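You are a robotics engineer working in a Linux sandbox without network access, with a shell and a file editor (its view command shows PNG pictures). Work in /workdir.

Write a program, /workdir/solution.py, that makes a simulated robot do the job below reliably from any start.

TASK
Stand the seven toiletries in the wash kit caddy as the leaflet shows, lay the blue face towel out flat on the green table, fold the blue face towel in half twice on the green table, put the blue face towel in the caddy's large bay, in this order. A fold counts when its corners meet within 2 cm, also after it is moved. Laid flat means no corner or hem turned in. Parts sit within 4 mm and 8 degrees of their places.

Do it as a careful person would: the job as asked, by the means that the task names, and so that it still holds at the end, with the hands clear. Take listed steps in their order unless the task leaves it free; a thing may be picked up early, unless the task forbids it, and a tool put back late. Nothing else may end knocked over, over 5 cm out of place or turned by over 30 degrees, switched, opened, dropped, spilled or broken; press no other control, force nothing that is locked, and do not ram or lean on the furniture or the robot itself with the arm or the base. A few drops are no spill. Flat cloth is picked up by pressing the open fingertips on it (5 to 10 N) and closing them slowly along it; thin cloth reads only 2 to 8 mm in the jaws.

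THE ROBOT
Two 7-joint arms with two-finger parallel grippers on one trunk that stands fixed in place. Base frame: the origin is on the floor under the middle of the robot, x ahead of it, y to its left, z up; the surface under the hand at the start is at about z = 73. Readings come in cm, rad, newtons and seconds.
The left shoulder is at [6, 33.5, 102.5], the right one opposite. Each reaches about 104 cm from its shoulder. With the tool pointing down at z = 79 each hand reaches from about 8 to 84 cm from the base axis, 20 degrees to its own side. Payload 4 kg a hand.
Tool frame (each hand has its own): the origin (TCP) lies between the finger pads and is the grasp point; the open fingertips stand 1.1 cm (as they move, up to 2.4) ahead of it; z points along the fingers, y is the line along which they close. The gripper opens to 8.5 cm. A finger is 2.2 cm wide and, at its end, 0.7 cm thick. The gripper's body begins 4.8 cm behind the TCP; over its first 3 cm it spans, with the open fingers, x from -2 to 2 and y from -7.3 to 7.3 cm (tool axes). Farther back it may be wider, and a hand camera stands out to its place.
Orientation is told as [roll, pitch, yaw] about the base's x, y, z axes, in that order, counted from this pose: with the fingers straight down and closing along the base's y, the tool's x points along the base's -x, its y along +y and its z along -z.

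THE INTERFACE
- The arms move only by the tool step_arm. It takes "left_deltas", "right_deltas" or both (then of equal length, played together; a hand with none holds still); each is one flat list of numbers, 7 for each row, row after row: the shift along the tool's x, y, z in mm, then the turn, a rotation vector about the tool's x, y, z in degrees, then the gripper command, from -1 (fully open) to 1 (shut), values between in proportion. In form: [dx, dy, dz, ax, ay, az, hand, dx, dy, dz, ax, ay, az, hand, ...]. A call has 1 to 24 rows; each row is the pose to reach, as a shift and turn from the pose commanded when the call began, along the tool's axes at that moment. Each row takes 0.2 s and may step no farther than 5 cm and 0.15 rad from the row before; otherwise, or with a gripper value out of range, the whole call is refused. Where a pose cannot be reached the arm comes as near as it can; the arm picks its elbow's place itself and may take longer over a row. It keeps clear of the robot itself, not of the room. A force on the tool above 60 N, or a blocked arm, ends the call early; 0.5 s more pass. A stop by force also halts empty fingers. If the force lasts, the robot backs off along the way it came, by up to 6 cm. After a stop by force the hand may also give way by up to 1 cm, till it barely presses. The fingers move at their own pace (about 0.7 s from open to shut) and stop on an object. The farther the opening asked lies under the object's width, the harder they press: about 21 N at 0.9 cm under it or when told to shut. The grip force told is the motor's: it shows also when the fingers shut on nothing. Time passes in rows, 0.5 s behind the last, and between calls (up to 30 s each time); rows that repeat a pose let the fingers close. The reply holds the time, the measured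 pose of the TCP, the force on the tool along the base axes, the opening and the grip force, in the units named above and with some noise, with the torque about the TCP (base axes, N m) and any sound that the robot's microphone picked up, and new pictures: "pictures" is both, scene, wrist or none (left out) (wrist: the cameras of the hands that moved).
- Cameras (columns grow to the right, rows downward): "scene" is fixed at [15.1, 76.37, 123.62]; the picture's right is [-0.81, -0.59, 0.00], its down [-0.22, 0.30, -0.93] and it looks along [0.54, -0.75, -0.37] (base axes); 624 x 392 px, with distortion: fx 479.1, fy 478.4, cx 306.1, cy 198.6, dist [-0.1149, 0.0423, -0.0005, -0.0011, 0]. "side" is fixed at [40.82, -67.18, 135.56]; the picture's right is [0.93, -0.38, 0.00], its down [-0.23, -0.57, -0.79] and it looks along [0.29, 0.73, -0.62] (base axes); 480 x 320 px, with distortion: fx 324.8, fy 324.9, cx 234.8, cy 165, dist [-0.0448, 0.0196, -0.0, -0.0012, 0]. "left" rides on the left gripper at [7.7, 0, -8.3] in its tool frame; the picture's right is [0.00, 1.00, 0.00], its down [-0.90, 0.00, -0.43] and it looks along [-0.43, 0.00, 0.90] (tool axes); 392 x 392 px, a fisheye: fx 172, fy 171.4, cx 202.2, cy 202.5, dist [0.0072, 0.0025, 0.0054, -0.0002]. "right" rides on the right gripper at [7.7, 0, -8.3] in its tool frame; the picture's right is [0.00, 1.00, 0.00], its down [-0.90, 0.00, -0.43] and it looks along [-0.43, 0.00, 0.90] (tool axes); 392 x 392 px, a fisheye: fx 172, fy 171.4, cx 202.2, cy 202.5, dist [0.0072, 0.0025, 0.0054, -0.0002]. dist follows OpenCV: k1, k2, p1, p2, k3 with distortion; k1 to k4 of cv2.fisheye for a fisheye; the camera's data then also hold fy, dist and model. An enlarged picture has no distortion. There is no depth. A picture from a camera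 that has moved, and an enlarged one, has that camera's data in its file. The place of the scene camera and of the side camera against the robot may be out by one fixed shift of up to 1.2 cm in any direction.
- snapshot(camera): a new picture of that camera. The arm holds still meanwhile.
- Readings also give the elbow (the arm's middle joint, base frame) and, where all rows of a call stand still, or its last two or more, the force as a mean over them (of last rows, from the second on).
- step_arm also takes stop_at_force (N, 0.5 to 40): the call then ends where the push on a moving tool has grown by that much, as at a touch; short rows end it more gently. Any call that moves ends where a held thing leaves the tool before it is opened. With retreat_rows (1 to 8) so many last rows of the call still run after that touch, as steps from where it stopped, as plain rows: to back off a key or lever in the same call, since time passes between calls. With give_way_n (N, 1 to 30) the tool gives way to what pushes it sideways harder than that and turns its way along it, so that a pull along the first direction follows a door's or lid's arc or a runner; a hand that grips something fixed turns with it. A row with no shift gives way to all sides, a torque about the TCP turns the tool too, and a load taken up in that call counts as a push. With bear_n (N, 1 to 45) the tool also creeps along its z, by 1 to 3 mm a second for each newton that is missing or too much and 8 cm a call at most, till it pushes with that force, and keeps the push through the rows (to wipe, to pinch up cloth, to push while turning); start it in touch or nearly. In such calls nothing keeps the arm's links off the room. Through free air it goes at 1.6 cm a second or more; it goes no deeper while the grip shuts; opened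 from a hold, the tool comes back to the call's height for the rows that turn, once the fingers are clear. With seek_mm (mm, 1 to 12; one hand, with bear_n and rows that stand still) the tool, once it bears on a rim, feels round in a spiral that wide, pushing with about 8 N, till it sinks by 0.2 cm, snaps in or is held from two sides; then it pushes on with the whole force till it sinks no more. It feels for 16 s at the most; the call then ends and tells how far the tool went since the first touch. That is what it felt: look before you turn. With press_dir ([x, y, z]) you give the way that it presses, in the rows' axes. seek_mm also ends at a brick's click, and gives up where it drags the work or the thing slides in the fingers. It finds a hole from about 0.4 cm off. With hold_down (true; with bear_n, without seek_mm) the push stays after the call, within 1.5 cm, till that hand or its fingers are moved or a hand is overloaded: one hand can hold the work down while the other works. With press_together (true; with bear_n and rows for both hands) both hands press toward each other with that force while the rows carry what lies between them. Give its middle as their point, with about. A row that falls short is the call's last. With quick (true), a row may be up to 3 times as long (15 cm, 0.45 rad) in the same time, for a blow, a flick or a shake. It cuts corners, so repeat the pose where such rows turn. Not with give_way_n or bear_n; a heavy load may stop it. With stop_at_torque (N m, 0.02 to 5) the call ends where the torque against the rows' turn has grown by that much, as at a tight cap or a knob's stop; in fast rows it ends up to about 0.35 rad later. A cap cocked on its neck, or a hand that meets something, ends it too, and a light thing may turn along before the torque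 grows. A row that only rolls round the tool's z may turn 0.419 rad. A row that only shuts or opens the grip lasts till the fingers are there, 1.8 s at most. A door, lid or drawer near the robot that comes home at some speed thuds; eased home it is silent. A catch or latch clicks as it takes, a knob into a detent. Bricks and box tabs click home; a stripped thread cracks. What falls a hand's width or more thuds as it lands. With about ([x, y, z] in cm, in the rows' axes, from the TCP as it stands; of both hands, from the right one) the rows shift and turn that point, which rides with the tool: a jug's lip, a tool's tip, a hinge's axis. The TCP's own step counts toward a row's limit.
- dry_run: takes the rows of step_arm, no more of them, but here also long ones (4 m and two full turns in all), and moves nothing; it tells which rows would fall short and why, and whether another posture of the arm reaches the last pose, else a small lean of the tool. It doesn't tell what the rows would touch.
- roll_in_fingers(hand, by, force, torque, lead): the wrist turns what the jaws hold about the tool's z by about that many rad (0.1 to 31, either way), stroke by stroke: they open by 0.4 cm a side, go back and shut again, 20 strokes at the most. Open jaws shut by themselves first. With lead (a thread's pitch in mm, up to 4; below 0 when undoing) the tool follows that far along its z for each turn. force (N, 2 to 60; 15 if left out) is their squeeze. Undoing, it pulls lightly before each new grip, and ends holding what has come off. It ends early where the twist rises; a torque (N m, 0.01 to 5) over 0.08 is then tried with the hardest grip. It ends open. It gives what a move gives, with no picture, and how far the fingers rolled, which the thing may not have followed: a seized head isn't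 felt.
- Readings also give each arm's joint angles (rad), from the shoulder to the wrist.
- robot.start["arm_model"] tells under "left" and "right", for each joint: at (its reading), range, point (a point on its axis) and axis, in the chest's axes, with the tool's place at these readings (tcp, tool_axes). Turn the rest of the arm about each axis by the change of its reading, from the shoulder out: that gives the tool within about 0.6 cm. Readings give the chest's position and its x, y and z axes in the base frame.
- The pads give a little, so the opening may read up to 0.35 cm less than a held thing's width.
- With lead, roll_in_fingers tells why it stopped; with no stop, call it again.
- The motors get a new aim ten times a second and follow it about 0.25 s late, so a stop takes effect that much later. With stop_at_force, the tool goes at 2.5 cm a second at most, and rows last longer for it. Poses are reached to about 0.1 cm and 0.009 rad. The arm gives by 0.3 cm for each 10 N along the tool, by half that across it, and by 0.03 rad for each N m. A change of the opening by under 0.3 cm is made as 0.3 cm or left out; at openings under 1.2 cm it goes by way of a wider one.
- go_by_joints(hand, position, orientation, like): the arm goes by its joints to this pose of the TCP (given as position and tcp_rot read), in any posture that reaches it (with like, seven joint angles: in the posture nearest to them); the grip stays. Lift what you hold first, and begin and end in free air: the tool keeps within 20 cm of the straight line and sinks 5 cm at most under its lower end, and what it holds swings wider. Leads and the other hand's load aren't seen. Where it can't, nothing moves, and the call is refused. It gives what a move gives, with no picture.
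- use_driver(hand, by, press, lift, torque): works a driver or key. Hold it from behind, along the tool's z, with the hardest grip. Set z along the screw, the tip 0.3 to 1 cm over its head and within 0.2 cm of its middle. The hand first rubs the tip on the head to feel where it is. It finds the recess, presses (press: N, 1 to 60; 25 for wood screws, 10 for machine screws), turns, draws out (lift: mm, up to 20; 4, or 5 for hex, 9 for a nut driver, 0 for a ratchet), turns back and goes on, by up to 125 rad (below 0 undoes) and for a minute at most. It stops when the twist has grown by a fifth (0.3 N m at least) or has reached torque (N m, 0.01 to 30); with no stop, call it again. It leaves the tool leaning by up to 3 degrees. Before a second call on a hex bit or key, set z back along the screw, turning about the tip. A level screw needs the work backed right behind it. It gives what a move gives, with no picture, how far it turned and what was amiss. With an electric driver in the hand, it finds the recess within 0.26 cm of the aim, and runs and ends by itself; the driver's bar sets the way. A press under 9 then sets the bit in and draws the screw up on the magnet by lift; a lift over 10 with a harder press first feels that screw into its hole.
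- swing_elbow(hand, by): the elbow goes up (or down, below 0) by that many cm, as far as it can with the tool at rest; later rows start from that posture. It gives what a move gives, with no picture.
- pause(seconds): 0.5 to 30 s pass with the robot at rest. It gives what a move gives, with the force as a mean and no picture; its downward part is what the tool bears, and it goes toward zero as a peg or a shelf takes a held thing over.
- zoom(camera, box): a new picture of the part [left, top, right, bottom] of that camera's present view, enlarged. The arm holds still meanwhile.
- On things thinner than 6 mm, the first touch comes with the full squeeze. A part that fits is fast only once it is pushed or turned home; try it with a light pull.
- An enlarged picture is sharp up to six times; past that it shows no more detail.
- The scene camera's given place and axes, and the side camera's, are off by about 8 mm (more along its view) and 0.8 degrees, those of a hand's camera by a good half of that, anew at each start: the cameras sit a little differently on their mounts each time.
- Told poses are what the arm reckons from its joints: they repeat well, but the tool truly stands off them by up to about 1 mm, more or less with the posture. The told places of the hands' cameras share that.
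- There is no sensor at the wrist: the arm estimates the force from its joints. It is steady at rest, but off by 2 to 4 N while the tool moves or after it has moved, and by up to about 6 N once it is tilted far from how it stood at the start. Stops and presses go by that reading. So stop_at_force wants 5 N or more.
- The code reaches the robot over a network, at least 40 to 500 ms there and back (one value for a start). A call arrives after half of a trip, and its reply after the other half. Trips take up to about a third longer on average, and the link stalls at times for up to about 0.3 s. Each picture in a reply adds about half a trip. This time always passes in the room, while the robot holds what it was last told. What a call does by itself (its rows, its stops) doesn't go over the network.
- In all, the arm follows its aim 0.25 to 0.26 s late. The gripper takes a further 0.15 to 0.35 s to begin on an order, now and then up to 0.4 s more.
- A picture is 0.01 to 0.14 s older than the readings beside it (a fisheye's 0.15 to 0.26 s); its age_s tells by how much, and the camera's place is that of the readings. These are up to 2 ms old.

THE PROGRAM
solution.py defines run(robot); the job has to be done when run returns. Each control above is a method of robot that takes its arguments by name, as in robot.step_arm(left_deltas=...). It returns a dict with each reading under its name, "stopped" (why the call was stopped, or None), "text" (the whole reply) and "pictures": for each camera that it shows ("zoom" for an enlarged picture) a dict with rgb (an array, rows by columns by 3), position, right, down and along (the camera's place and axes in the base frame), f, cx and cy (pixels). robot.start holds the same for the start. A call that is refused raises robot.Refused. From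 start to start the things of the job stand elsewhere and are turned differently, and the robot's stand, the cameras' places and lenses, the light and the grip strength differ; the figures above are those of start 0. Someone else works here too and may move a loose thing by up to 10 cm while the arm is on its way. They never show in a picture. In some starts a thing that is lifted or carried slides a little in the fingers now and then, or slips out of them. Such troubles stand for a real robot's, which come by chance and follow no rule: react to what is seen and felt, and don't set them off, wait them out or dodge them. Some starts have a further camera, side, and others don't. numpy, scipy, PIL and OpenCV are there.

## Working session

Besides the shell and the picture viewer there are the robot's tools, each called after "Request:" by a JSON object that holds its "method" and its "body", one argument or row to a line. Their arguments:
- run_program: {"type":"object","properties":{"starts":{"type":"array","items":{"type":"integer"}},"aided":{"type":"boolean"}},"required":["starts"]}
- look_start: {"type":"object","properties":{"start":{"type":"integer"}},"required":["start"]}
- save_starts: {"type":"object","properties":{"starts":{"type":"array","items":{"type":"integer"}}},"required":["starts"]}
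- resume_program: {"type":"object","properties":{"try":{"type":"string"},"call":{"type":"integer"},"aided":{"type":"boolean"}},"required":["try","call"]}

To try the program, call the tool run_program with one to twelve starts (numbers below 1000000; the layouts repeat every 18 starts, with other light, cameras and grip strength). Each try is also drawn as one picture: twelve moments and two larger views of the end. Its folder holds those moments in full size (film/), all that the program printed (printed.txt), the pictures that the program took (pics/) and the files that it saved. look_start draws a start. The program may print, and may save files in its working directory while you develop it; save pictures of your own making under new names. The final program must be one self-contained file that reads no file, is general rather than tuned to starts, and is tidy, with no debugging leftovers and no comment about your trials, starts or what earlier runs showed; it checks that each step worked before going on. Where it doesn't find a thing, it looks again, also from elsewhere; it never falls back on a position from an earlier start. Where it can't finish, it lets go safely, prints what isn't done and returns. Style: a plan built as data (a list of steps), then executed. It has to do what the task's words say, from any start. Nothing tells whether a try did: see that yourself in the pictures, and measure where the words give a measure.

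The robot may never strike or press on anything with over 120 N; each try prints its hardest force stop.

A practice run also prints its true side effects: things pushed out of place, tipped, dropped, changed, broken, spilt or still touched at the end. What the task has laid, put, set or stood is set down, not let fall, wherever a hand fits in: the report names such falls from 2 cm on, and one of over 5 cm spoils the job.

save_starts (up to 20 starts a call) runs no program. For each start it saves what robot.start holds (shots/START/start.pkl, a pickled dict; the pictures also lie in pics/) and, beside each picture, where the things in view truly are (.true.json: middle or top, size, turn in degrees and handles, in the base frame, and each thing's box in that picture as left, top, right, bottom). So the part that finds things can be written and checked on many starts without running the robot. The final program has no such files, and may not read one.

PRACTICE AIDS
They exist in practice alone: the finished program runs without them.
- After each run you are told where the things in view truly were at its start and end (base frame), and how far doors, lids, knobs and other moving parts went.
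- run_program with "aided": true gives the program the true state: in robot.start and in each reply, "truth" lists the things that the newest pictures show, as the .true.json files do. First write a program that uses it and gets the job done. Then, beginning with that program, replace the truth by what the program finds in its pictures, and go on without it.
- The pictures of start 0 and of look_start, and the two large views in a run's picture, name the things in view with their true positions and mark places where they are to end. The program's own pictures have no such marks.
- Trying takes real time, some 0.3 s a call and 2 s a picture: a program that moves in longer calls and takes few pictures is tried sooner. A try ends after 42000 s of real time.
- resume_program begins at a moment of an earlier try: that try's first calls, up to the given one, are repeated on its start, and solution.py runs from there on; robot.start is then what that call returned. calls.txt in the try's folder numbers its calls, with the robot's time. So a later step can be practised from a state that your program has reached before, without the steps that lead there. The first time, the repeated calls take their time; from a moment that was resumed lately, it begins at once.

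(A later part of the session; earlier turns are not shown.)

View /workdir/dev/a.png

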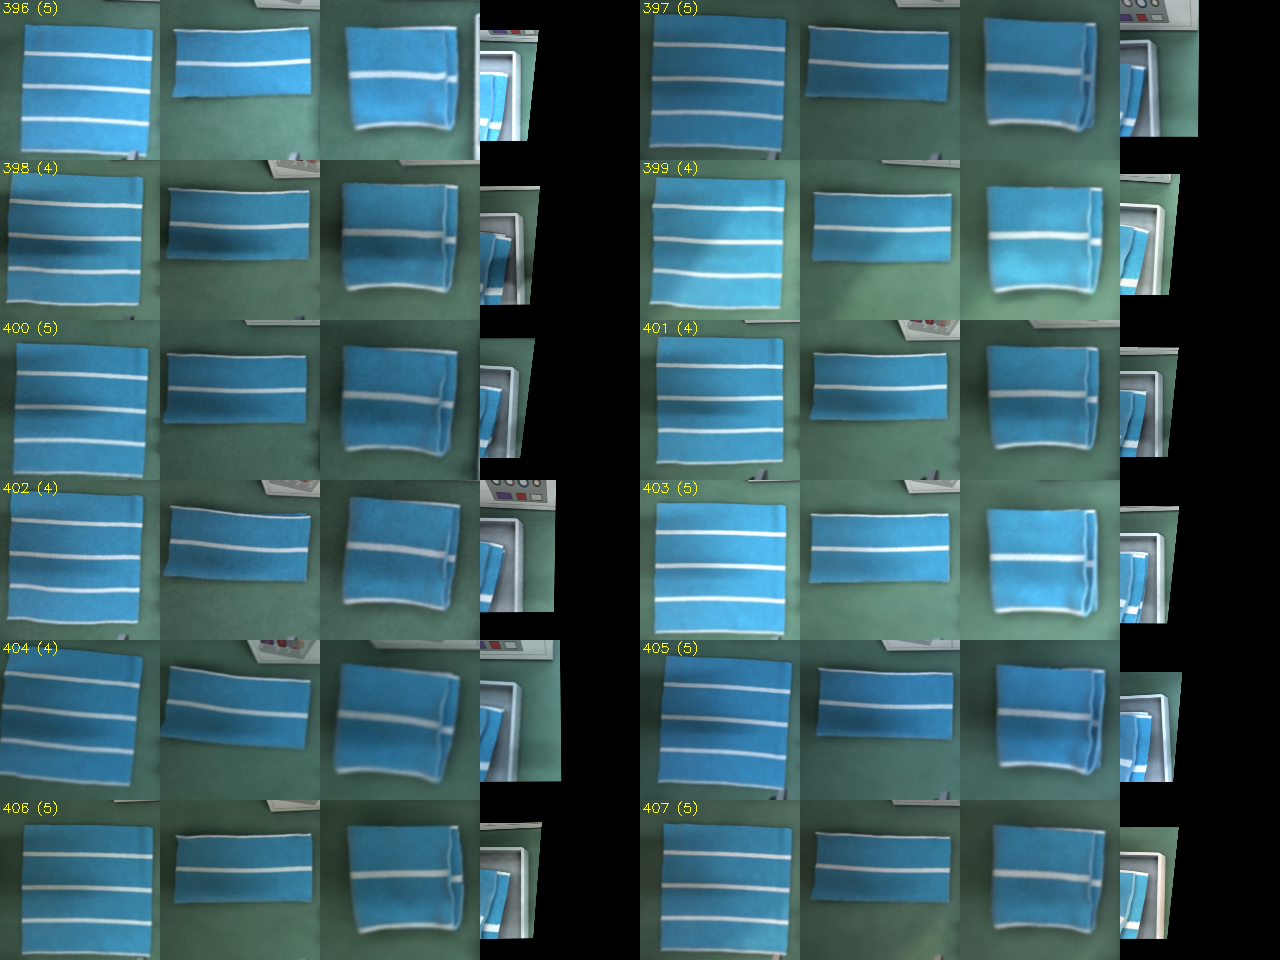

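```bash
cd /workdir && ls runs | grep ^032 && ls runs/032*start398*
```

```text
032_start396
032_start397
032_start398
032_start399
032_start400
032_start401
032_start402
032_start403
032_start404
032_start405
032_start406
032_start407
calls.txt
film
film.png
pics
printed.txt
solution.py
```

```bash
cd /workdir; grep -n -i -E "open\(|pickle|imwrite|imread|np\.load|np\.save|truth|DBG|debug|TODO|trial|run 0|start [0-9]" solution.py; echo ---; grep -n "^import\|^from\|print(" solution.py; echo ---; sed -n 1,40p solution.py; echo ...; tail -90 solution.py
```

```text
---
6:import itertools
7:from collections import Counter, namedtuple
8:from contextlib import suppress
9:from functools import cached_property, partial
11:import cv2
12:import numpy as np
13:from scipy import ndimage
14:from scipy.optimize import least_squares
15:from scipy.spatial.transform import Rotation
1338:            slide = self.slide_of_print(view)
1349:    def slide_of_print(self, view):
2182:        print(f"{step.name}: the check failed")
2184:        print(f"{step.name}: {trouble}")
2216:        print("not done:", step.name)
2218:        print("all steps are done")
---
"""Stand seven toiletries in the wash kit caddy, then lay out, fold and stow the face towel.

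Lengths are in cm and angles in rad, in the base frame. A pose is [x, y, z, lean x, lean y, yaw]:
the tool points down, is turned by yaw, and is then leaned by the rotation vector (lean x, lean y).
"""
import itertools
from collections import Counter, namedtuple
from contextlib import suppress
from functools import cached_property, partial

import cv2
import numpy as np
from scipy import ndimage
from scipy.optimize import least_squares
from scipy.spatial.transform import Rotation

HANDS = ("left", "right")
SIDE = {"left": 1.0, "right": -1.0}
DOWN = np.diag([-1.0, 1.0, -1.0])
UP = np.array([0.0, 0.0, 1.0])
OPEN = 8.5
WRIST_BEHIND_TCP = 31.0
WRIST_REACH = (26.6, 70.5)
ROW_TURN = 0.13


class Trouble(Exception):
    """A step did not work."""


# ---------------------------------------------------------------- geometry

def unit(v):
    v = np.asarray(v, float)
    return v / (np.linalg.norm(v) + 1e-12)


def heading(angle):
    return np.array([np.cos(angle), np.sin(angle)])

...
    layers = Layers(job)
    return lies_in_bay(job, layers.towel) and layers.spread < 1.9


# ---------------------------------------------------------------- the plan

def always(job):
    return True


Step = namedtuple("Step", "name action worked can_begin tries vital", defaults=(always, always, 3, True))


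def make_plan(job):
    """The steps in their order. After one that is not vital has failed, the rest is still worth doing.

    The toiletries come up twice: one that was hemmed in gets its second chance once the others are stowed.
    """
    return [Step("find the caddy", find_caddy),
            Step("match the hands' cameras", match_cameras, vital=False),
            *(Step(f"stand the {thing.name} in the caddy", partial(stand_in_caddy, thing), partial(is_stowed, thing),
                   tries=6, vital=False) for thing in 2 * job.toiletries),
            Step("find the towel", find_towel),
            Step("lay the towel out flat", lay_out, is_flat, tries=8),
            Step("fold the towel in half", fold_away, is_halved, is_flat, 4),
            Step("fold the towel in half again", fold_across, is_quartered, is_halved, 4),
            Step("put the towel in the large bay", put_in_bay, lies_in_bay, is_quartered, 4),
            Step("make the towel's corners meet in the bay", even_up, corners_meet)]


def let_go_safely(job):
    """Sets down whatever the hands hold, and lifts them clear."""
    body, arms = job.body, job.body.arms
    with suppress(Trouble):
        if job.hold is not None:
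            job.hold.put_aside()
    pinching = [hand for hand in HANDS if arms[hand].asked < 1.0 and job.towel is not None]
    with suppress(Trouble):
        if pinching:
            body.follow({hand: raised(arms[hand].pose, min(0.0, RIM + 4.5 - arms[hand].pose[2])) for hand in pinching},
                        step=2.0)
            let_go(job, dict.fromkeys(pinching, np.zeros(2)), 4.0)
    for hand in HANDS:
        with suppress(Trouble):
            job.rise(hand, TABLE + 20)


def attempt(job, step):
    """Tries a step once and checks it; tells whether it worked."""
    try:
        step.action(job)
        if step.worked(job):
            return True
        print(f"{step.name}: the check failed")
    except Trouble as trouble:
        print(f"{step.name}: {trouble}")
        let_go_safely(job)
        with suppress(Trouble):
            if job.towel is not None:
                find_towel(job)
    job.tries[step.action] += 1
    return False


def execute(job, plan):
    """Works through the plan, going back where a step's starting state is lost; returns the steps not done."""
    index, skipped = 0, {}
    while index < len(plan):
        step = plan[index]
        if job.tries[step.action] >= step.tries:
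            if step.vital:
                break
            skipped[step.name] = step
            index += 1
        elif not step.can_begin(job):
            index -= 1
        elif attempt(job, step):
            skipped.pop(step.name, None)
            index += 1
    return [*skipped.values(), *plan[index:]]


def run(robot):
    job = Job(robot)
    not_done = execute(job, make_plan(job))
    let_go_safely(job)
    for step in not_done:
        print("not done:", step.name)
    if not not_done:
        print("all steps are done")
```

Request:
{"method": "run_program", "body": {
  "starts": [408,409,410,411,412,413]
}}

```text
start 408: the program ran to its end; ended at 706 s after 432 calls; force stops 0; side effects: none; picture: runs/033_start408/film.png
truly, at the start (base frame, cm): wash kit caddy middle [70.7, -20.6, 74.2], turned -95.0 degrees; shampoo bottle middle [50.1, -27.7, 77.4], turned 172.0 degrees; cologne bottle middle [44.5, -20.1, 77.4], turned 46.0 degrees; mouthwash bottle middle [49.6, -36.7, 76.9], turned -169.0 degrees; lotion bottle middle [73.1, -37.5, 77.0], turned -122.0 degrees; soap box middle [50.0, 2.0, 76.6], turned -40.0 degrees; toothpaste box middle [56.2, -35.9, 78.2], turned -63.0 degrees; talc box middle [50.7, -7.1, 76.8], turned 101.0 degrees; blue face towel middle [68.5, 6.0, 74.8], its own corners [[67.3, 8.1, 73.3], [59.0, 3.1, 74.2], [73.2, -7.2, 73.3], [79.7, 16.7, 73.5]], 43% lying open; green table top [74.7, 27.0, 73.0], turned -90.0 degrees; caddy's large bay top [75.5, -21.1, 73.4], turned -95.0 degrees; price block middle [46.2, 25.0, 75.0], turned -90.0 degrees; green plug middle [45.2, -47.1, 73.6], turned 0.0 degrees; orange plug middle [49.6, -47.2, 73.5], turned 0.0 degrees; red plug middle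 [54.2, -47.2, 73.5], turned 0.0 degrees
truly, at the end (base frame, cm): wash kit caddy middle [70.8, -20.6, 74.2], turned -95.0 degrees; shampoo bottle middle [64.5, -13.5, 77.8], turned 168.0 degrees; cologne bottle middle [64.1, -18.0, 77.8], turned 43.0 degrees; mouthwash bottle middle [63.7, -22.4, 77.3], turned -119.0 degrees; lotion bottle middle [63.3, -26.8, 77.4], turned -125.0 degrees; soap box middle [59.2, -14.0, 77.0], turned 85.0 degrees; toothpaste box middle [58.7, -20.2, 78.6], turned -95.0 degrees; talc box middle [58.2, -25.5, 77.2], turned 85.0 degrees; blue face towel middle [75.3, -21.2, 74.9], its own corners [[81.0, -29.5, 74.4], [80.8, -28.8, 74.1], [81.0, -28.2, 73.7], [81.0, -28.1, 75.9]], 26% lying open; green table top [74.7, 27.0, 73.0], turned -90.0 degrees; caddy's large bay top [75.5, -21.1, 73.4], turned -95.0 degrees; red plug middle [54.2, -47.2, 73.5], turned 0.0 degrees; orange plug middle [49.6, -47.2, 73.5], turned 0.0 degrees; blue plug middle [58.7, -58.6, 73.6], turned 0.0 degrees; wash kit leaflet middle [97.3, -16.7, 86.3], turned -91.0 degrees; green plug middle [45.2, -47.1, 73.6], turned 0.0 degrees
lay the towel out flat: the check failed
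all steps are done

start 409: the program ran to its end; ended at 617 s after 424 calls; force stops 0; side effects: none; picture: runs/033_start409/film.png
truly, at the start (base frame, cm): wash kit caddy middle [58.3, -17.0, 74.2], turned -90.0 degrees; shampoo bottle middle [35.5, -17.2, 77.4], turned 69.0 degrees; cologne bottle middle [35.9, -27.2, 77.4], turned -114.0 degrees; mouthwash bottle middle [63.0, -34.3, 76.9], turned 104.0 degrees; lotion bottle middle [56.6, -31.7, 77.0], turned 16.0 degrees; soap box middle [48.7, -1.4, 76.6], turned 179.0 degrees; toothpaste box middle [39.1, 5.0, 78.2], turned 166.0 degrees; talc box middle [40.0, -10.5, 76.8], turned 120.0 degrees; blue face towel middle [56.7, 13.3, 74.9], its own corners [[55.7, 14.7, 73.3], [47.4, 8.4, 74.5], [65.0, 1.4, 73.3], [65.0, 25.3, 73.6]], 41% lying open; green table top [64.7, 32.0, 73.0], turned -90.0 degrees; caddy's large bay top [63.1, -17.0, 73.4], turned -90.0 degrees; red plug middle [44.2, -42.2, 73.5], turned 0.0 degrees; price block middle [36.2, 30.0, 75.0], turned -90.0 degrees; orange plug middle [39.6, -42.2, 73.5], turned 0.0 degrees; green plug middle [35.2, -42.1, 73.6], turned 0.0 degrees; wash kit leaflet middle [85.4, -12.8, 86.3], turned -86.0 degrees
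truly, at the end (base frame, cm): wash kit caddy middle [58.3, -17.0, 74.2], turned -90.0 degrees; shampoo bottle middle [51.5, -10.3, 77.8], turned 71.0 degrees; cologne bottle middle [51.4, -14.9, 77.8], turned -112.0 degrees; mouthwash bottle middle [51.5, -19.4, 77.3], turned 83.0 degrees; lotion bottle middle [51.4, -23.7, 77.4], turned 18.0 degrees; soap box middle [46.2, -11.3, 77.0], turned -90.0 degrees; toothpaste box middle [46.2, -17.6, 78.6], turned -90.0 degrees; talc box middle [46.1, -23.1, 77.2], turned 90.0 degrees; blue face towel middle [63.1, -16.7, 74.7], its own corners [[69.2, -24.7, 74.6], [69.5, -24.2, 74.2], [69.3, -23.8, 73.7], [69.1, -23.1, 75.6]], 26% lying open; green table top [64.7, 32.0, 73.0], turned -90.0 degrees; caddy's large bay top [63.1, -17.0, 73.4], turned -90.0 degrees; red plug middle [44.2, -42.2, 73.5], turned 0.0 degrees; orange plug middle [39.6, -42.2, 73.5], turned 0.0 degrees; blue plug middle [48.7, -53.5, 73.6], turned 0.0 degrees; yellow t-shirt middle [51.9, 53.0, 75.2], its own corners (two of the hem, then the upper outer ends) [[46.8, 50.7, 73.3], [52.3, 53.6, 73.2], [55.1, 46.8, 73.1], [47.5, 64.5, 73.1]], the middle of its top edge [56.4, 56.5, 73.2], 22% lying open; wash kit leaflet middle [85.4, -12.8, 86.3], turned -86.0 degrees
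lay the towel out flat: the check failed
all steps are done

start 410: the program ran to its end; ended at 639 s after 415 calls; force stops 0; side effects: none; picture: runs/033_start410/film.png
truly, at the start (base frame, cm): wash kit caddy middle [62.3, -31.4, 74.2], turned -84.0 degrees; shampoo bottle middle [63.0, -46.4, 77.4], turned -129.0 degrees; cologne bottle middle [37.8, -42.1, 77.4], turned -38.0 degrees; mouthwash bottle middle [54.7, -46.4, 76.9], turned -90.0 degrees; lotion bottle middle [47.2, -48.5, 77.0], turned -78.0 degrees; soap box middle [43.2, -40.9, 76.6], turned -88.0 degrees; toothpaste box middle [42.2, -26.6, 78.2], turned -71.0 degrees; talc box middle [43.3, -14.2, 76.8], turned -74.0 degrees; blue face towel middle [61.1, 1.4, 74.8], its own corners [[60.8, 4.1, 73.3], [50.4, -5.6, 75.0], [62.6, -10.8, 73.3], [71.9, 11.3, 73.3]], 42% lying open; green table top [69.7, 17.0, 73.0], turned -90.0 degrees; caddy's large bay top [67.1, -30.9, 73.4], turned -84.0 degrees; price block middle [41.2, 15.0, 75.0], turned -90.0 degrees; red plug middle [49.2, -57.2, 73.5], turned 0.0 degrees; orange plug middle [44.6, -57.2, 73.5], turned 0.0 degrees; green plug middle [40.2, -57.1, 73.6], turned 0.0 degrees; blue plug middle [53.7, -68.5, 73.6], turned 0.0 degrees
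truly, at the end (base frame, cm): wash kit caddy middle [62.3, -31.4, 74.2], turned -84.0 degrees; shampoo bottle middle [54.8, -25.5, 77.8], turned -159.0 degrees; cologne bottle middle [55.2, -30.0, 77.8], turned 22.0 degrees; mouthwash bottle middle [55.7, -34.6, 77.3], turned -59.0 degrees; lotion bottle middle [56.2, -38.9, 77.4], turned -77.0 degrees; soap box middle [49.7, -27.2, 77.0], turned 96.0 degrees; toothpaste box middle [50.4, -33.4, 78.6], turned -84.0 degrees; talc box middle [50.9, -38.7, 77.2], turned -84.0 degrees; blue face towel middle [67.3, -31.2, 74.8], its own corners [[73.4, -39.0, 74.5], [73.5, -39.0, 73.8], [73.9, -37.8, 73.7], [73.9, -37.5, 75.7]], 25% lying open; green table top [69.7, 17.0, 73.0], turned -90.0 degrees; caddy's large bay top [67.1, -30.9, 73.4], turned -84.0 degrees; red plug middle [49.2, -57.2, 73.5], turned 0.0 degrees; orange plug middle [44.6, -57.2, 73.5], turned 0.0 degrees; blue plug middle [53.7, -68.5, 73.6], turned 0.0 degrees; wash kit leaflet middle [91.0, -29.1, 86.3], turned -91.0 degrees; green plug middle [40.2, -57.1, 73.6], turned 0.0 degrees
all steps are done

start 411: the program ran to its end; ended at 619 s after 413 calls; force stops 0; side effects: none; picture: runs/033_start411/film.png
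truly, at the start (base frame, cm): wash kit caddy middle [63.6, -19.8, 74.2], turned -90.0 degrees; shampoo bottle middle [44.2, -37.2, 77.4], turned 152.0 degrees; cologne bottle middle [53.1, -33.8, 77.4], turned -17.0 degrees; mouthwash bottle middle [58.9, -34.1, 76.9], turned -23.0 degrees; lotion bottle middle [69.9, -34.0, 77.0], turned -171.0 degrees; soap box middle [44.1, -8.4, 76.6], turned -68.0 degrees; toothpaste box middle [43.3, 5.6, 78.2], turned 28.0 degrees; talc box middle [43.9, -0.5, 76.8], turned 169.0 degrees; blue face towel middle [60.7, 12.1, 74.8], its own corners [[59.9, 13.9, 73.3], [51.7, 7.4, 75.4], [69.7, 1.1, 73.3], [66.8, 26.3, 73.6]], 44% lying open; green table top [69.7, 27.0, 73.0], turned -90.0 degrees; caddy's large bay top [68.4, -19.8, 73.4], turned -90.0 degrees; price block middle [41.2, 25.0, 75.0], turned -90.0 degrees; red plug middle [49.2, -47.2, 73.5], turned 0.0 degrees; orange plug middle [44.6, -47.2, 73.5], turned 0.0 degrees; yellow t-shirt middle [56.9, 48.0, 75.2], its own corners (two of the hem, then the upper outer ends) [[51.9, 45.6, 73.3], [57.3, 48.6, 73.2], [60.1, 41.8, 73.1], [52.5, 59.5, 73.1]], the middle of its top edge [61.4, 51.5, 73.2], 22% lying open; green plug middle [40.2, -47.1, 73.6], turned 0.0 degrees
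truly, at the end (base frame, cm): wash kit caddy middle [63.6, -19.8, 74.2], turned -90.0 degrees; shampoo bottle middle [56.7, -13.2, 77.8], turned 170.0 degrees; cologne bottle middle [56.7, -17.8, 77.8], turned -74.0 degrees; mouthwash bottle middle [56.7, -22.3, 77.3], turned -21.0 degrees; lotion bottle middle [56.7, -26.7, 77.4], turned -169.0 degrees; soap box middle [51.5, -14.3, 77.0], turned -90.0 degrees; toothpaste box middle [51.4, -20.5, 78.6], turned 90.0 degrees; talc box middle [51.5, -25.9, 77.2], turned 91.0 degrees; blue face towel middle [68.3, -20.7, 74.7], its own corners [[75.0, -27.7, 74.8], [75.0, -28.0, 74.1], [75.0, -27.3, 73.7], [74.9, -26.9, 75.9]], 26% lying open; green table top [69.7, 27.0, 73.0], turned -90.0 degrees; caddy's large bay top [68.4, -19.8, 73.4], turned -90.0 degrees; red plug middle [49.2, -47.2, 73.5], turned 0.0 degrees; orange plug middle [44.6, -47.2, 73.5], turned 0.0 degrees; blue plug middle [53.7, -58.6, 73.6], turned 0.0 degrees; wash kit leaflet middle [91.1, -13.1, 86.3], turned -90.0 degrees; green plug middle [40.2, -47.1, 73.6], turned 0.0 degrees
all steps are done

start 412: the program ran to its end; ended at 1494 s after 877 calls; force stops 0; side effects: none; picture: runs/033_start412/film.png
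truly, at the start (base frame, cm): wash kit caddy middle [63.7, -26.0, 74.2], turned -89.0 degrees; shampoo bottle middle [42.2, -27.5, 77.4], turned 37.0 degrees; cologne bottle middle [48.6, -40.3, 77.4], turned 114.0 degrees; mouthwash bottle middle [59.6, -40.8, 76.9], turned -61.0 degrees; lotion bottle middle [70.3, -40.2, 77.0], turned 5.0 degrees; soap box middle [42.3, -16.4, 76.6], turned 85.0 degrees; toothpaste box middle [40.8, -33.6, 78.2], turned 6.0 degrees; talc box middle [46.6, 1.3, 76.8], turned 51.0 degrees; blue face towel middle [62.4, 3.3, 74.8], its own corners [[61.7, 6.0, 73.3], [52.0, -4.1, 75.0], [64.9, -8.6, 73.3], [72.3, 14.2, 73.3]], 42% lying open; green table top [69.7, 22.0, 73.0], turned -90.0 degrees; caddy's large bay top [68.5, -25.9, 73.4], turned -89.0 degrees; price block middle [41.2, 20.0, 75.0], turned -90.0 degrees; red plug middle [49.2, -52.2, 73.5], turned 0.0 degrees; orange plug middle [44.6, -52.2, 73.5], turned 0.0 degrees; green plug middle [40.2, -52.1, 73.6], turned 0.0 degrees; blue plug middle [53.7, -63.5, 73.6], turned 0.0 degrees
truly, at the end (base frame, cm): wash kit caddy middle [63.7, -26.0, 74.2], turned -89.0 degrees; shampoo bottle middle [56.7, -19.5, 77.8], turned 17.0 degrees; cologne bottle middle [56.7, -24.0, 77.8], turned 117.0 degrees; mouthwash bottle middle [56.9, -28.6, 77.3], turned -58.0 degrees; lotion bottle middle [69.3, -37.1, 74.2], turned 91.0 degrees; soap box middle [51.4, -20.6, 77.0], turned 91.0 degrees; toothpaste box middle [51.6, -26.8, 78.6], turned 91.0 degrees; talc box middle [51.7, -32.3, 77.2], turned 91.0 degrees; blue face towel middle [68.6, -26.7, 74.8], its own corners [[74.9, -34.2, 74.8], [74.7, -34.5, 74.2], [74.8, -34.1, 73.7], [75.0, -32.8, 75.8]], 25% lying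 open; green table top [69.7, 22.0, 73.0], turned -90.0 degrees; caddy's large bay top [68.5, -25.9, 73.4], turned -89.0 degrees; red plug middle [49.2, -52.2, 73.5], turned 0.0 degrees; orange plug middle [44.6, -52.2, 73.5], turned 0.0 degrees; blue plug middle [53.7, -63.5, 73.6], turned 0.0 degrees; wash kit leaflet middle [91.5, -22.6, 86.3], turned -86.0 degrees; green plug middle [40.2, -52.1, 73.6], turned 0.0 degrees
stand the lotion bottle in the caddy: the lotion bottle slipped out of the fingers
stand the lotion bottle in the caddy: the lotion bottle has moved
stand the lotion bottle in the caddy: the lotion bottle has moved
stand the lotion bottle in the caddy: the lotion bottle has moved
stand the lotion bottle in the caddy: the lotion bottle has moved
stand the lotion bottle in the caddy: the lotion bottle has moved
stand the lotion bottle in the caddy: the lotion bottle has moved
stand the lotion bottle in the caddy: the lotion bottle has moved
stand the lotion bottle in the caddy: the lotion bottle has moved
stand the lotion bottle in the caddy: the lotion bottle has moved
stand the lotion bottle in the caddy: the lotion bottle has moved
stand the lotion bottle in the caddy: the lotion bottle has moved
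lay the towel out flat: the check failed
lay the towel out flat: the check failed
lay the towel out flat: the check failed
not done: stand the lotion bottle in the caddy

start 413: the program ran to its end; ended at 727 s after 393 calls; force stops 0; side effects: none; picture: runs/033_start413/film.png
truly, at the start (base frame, cm): wash kit caddy middle [63.8, -21.6, 74.2], turned -90.0 degrees; shampoo bottle middle [56.5, -36.6, 77.4], turned 20.0 degrees; cologne bottle middle [67.0, -38.2, 77.4], turned -80.0 degrees; mouthwash bottle middle [49.2, -36.7, 76.9], turned 108.0 degrees; lotion bottle middle [40.0, -28.8, 77.0], turned 52.0 degrees; soap box middle [43.5, -19.6, 76.6], turned -162.0 degrees; toothpaste box middle [38.7, -12.3, 78.2], turned -129.0 degrees; talc box middle [42.3, -36.1, 76.8], turned 139.0 degrees; blue face towel middle [57.6, 12.8, 74.8], its own corners [[56.6, 14.1, 73.3], [48.4, 7.2, 75.2], [66.1, 1.6, 73.3], [64.0, 26.6, 73.4]], 42% lying open; green table top [69.7, 27.0, 73.0], turned -90.0 degrees; caddy's large bay top [68.6, -21.5, 73.4], turned -90.0 degrees; price block middle [41.2, 25.0, 75.0], turned -90.0 degrees; orange plug middle [44.6, -47.2, 73.5], turned 0.0 degrees; red plug middle [49.2, -47.2, 73.5], turned 0.0 degrees; green plug middle [40.2, -47.1, 73.6], turned 0.0 degrees; yellow t-shirt middle [56.9, 48.0, 75.2], its own corners (two of the hem, then the upper outer ends) [[51.9, 45.6, 73.3], [57.3, 48.6, 73.2], [60.1, 41.8, 73.1], [52.5, 59.5, 73.1]], the middle of its top edge [61.4, 51.5, 73.2], 22% lying open
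truly, at the end (base frame, cm): wash kit caddy middle [63.8, -21.5, 74.2], turned -90.0 degrees; shampoo bottle middle [56.9, -14.9, 77.8], turned -30.0 degrees; cologne bottle middle [56.9, -19.5, 77.8], turned -77.0 degrees; mouthwash bottle middle [57.0, -23.9, 77.3], turned 65.0 degrees; lotion bottle middle [57.1, -28.4, 77.4], turned 70.0 degrees; soap box middle [51.7, -16.1, 77.0], turned -89.0 degrees; toothpaste box middle [51.8, -22.2, 78.6], turned -89.0 degrees; talc box middle [51.7, -27.6, 77.2], turned -89.0 degrees; blue face towel middle [68.6, -21.7, 74.8], its own corners [[75.1, -29.0, 74.8], [75.0, -29.3, 74.1], [75.0, -28.4, 73.7], [75.1, -27.9, 75.6]], 26% lying open; green table top [69.7, 27.0, 73.0], turned -90.0 degrees; caddy's large bay top [68.6, -21.5, 73.4], turned -90.0 degrees; red plug middle [49.2, -47.2, 73.5], turned 0.0 degrees; orange plug middle [44.6, -47.2, 73.5], turned 0.0 degrees; blue plug middle [53.7, -58.6, 73.6], turned 0.0 degrees; wash kit leaflet middle [91.5, -18.1, 86.3], turned -94.0 degrees; green plug middle [40.2, -47.1, 73.6], turned 0.0 degrees
all steps are done
```

```bash
cd /workdir; cat dev/zm.py; grep -n "has moved" dev/p*.py; wc -l dev/p[1-6]_*.py; sed -n 1,10p runs/033_start412/calls.txt; grep -n -i "left the tool" runs/033_start412/calls.txt
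```

```text
import sys,cv2,glob,numpy as np
def files(r):
    F=sorted(glob.glob(r+'/pics/*_zoom.png'),key=lambda f:int(f.split('/')[-1].split('_')[0]))
    C=[int(l.split()[0]) for l in open(r+'/calls.txt') if l.split()[-1]=='zoom']
    assert len(F)==len(C),(len(F),len(C))
    return dict(zip(C,F))
if __name__=='__main__':
  r=sys.argv[1]; cols=int(sys.argv[2]); w=int(sys.argv[3]); ims=[]; F=files(r)
  for n in sys.argv[4:]:
    im=cv2.imread(F[int(n)]); s=w/max(im.shape[:2]); im=cv2.resize(im,None,fx=s,fy=s,interpolation=cv2.INTER_AREA)
    c=np.zeros((w,w,3),np.uint8); c[:im.shape[0],:im.shape[1]]=im[:w,:w]; cv2.putText(c,n,(3,16),0,0.55,(0,255,255),2); ims.append(c)
  while len(ims)%cols: ims.append(ims[0]*0)
  cv2.imwrite('dev/a.png',np.vstack([np.hstack(ims[i:i+cols]) for i in range(0,len(ims),cols)])); print('ok')
dev/p4_toiletries.py:675:            raise Trouble(f"the {thing.name} has moved")
dev/p4_toiletries.py:681:        raise Trouble(f"the {thing.name} has moved")
dev/p4_toiletries.py:705:            raise Trouble("the caddy has moved")
dev/p5_towel.py:222:        raise Trouble("the towel has moved")
   388 dev/p1_core.py
    96 dev/p2_edges.py
   466 dev/p3_things.py
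   738 dev/p4_toiletries.py
   486 dev/p5_towel.py
    88 dev/p6_plan.py
  2262 total
1 5.1 s go_by_joints
2 19.4 s go_by_joints
3 20.4 s step_arm
4 21.6 s pause
5 21.9 s zoom
6 23.9 s step_arm
7 25.1 s pause
8 25.4 s zoom
9 28.7 s step_arm
10 29.9 s pause
```

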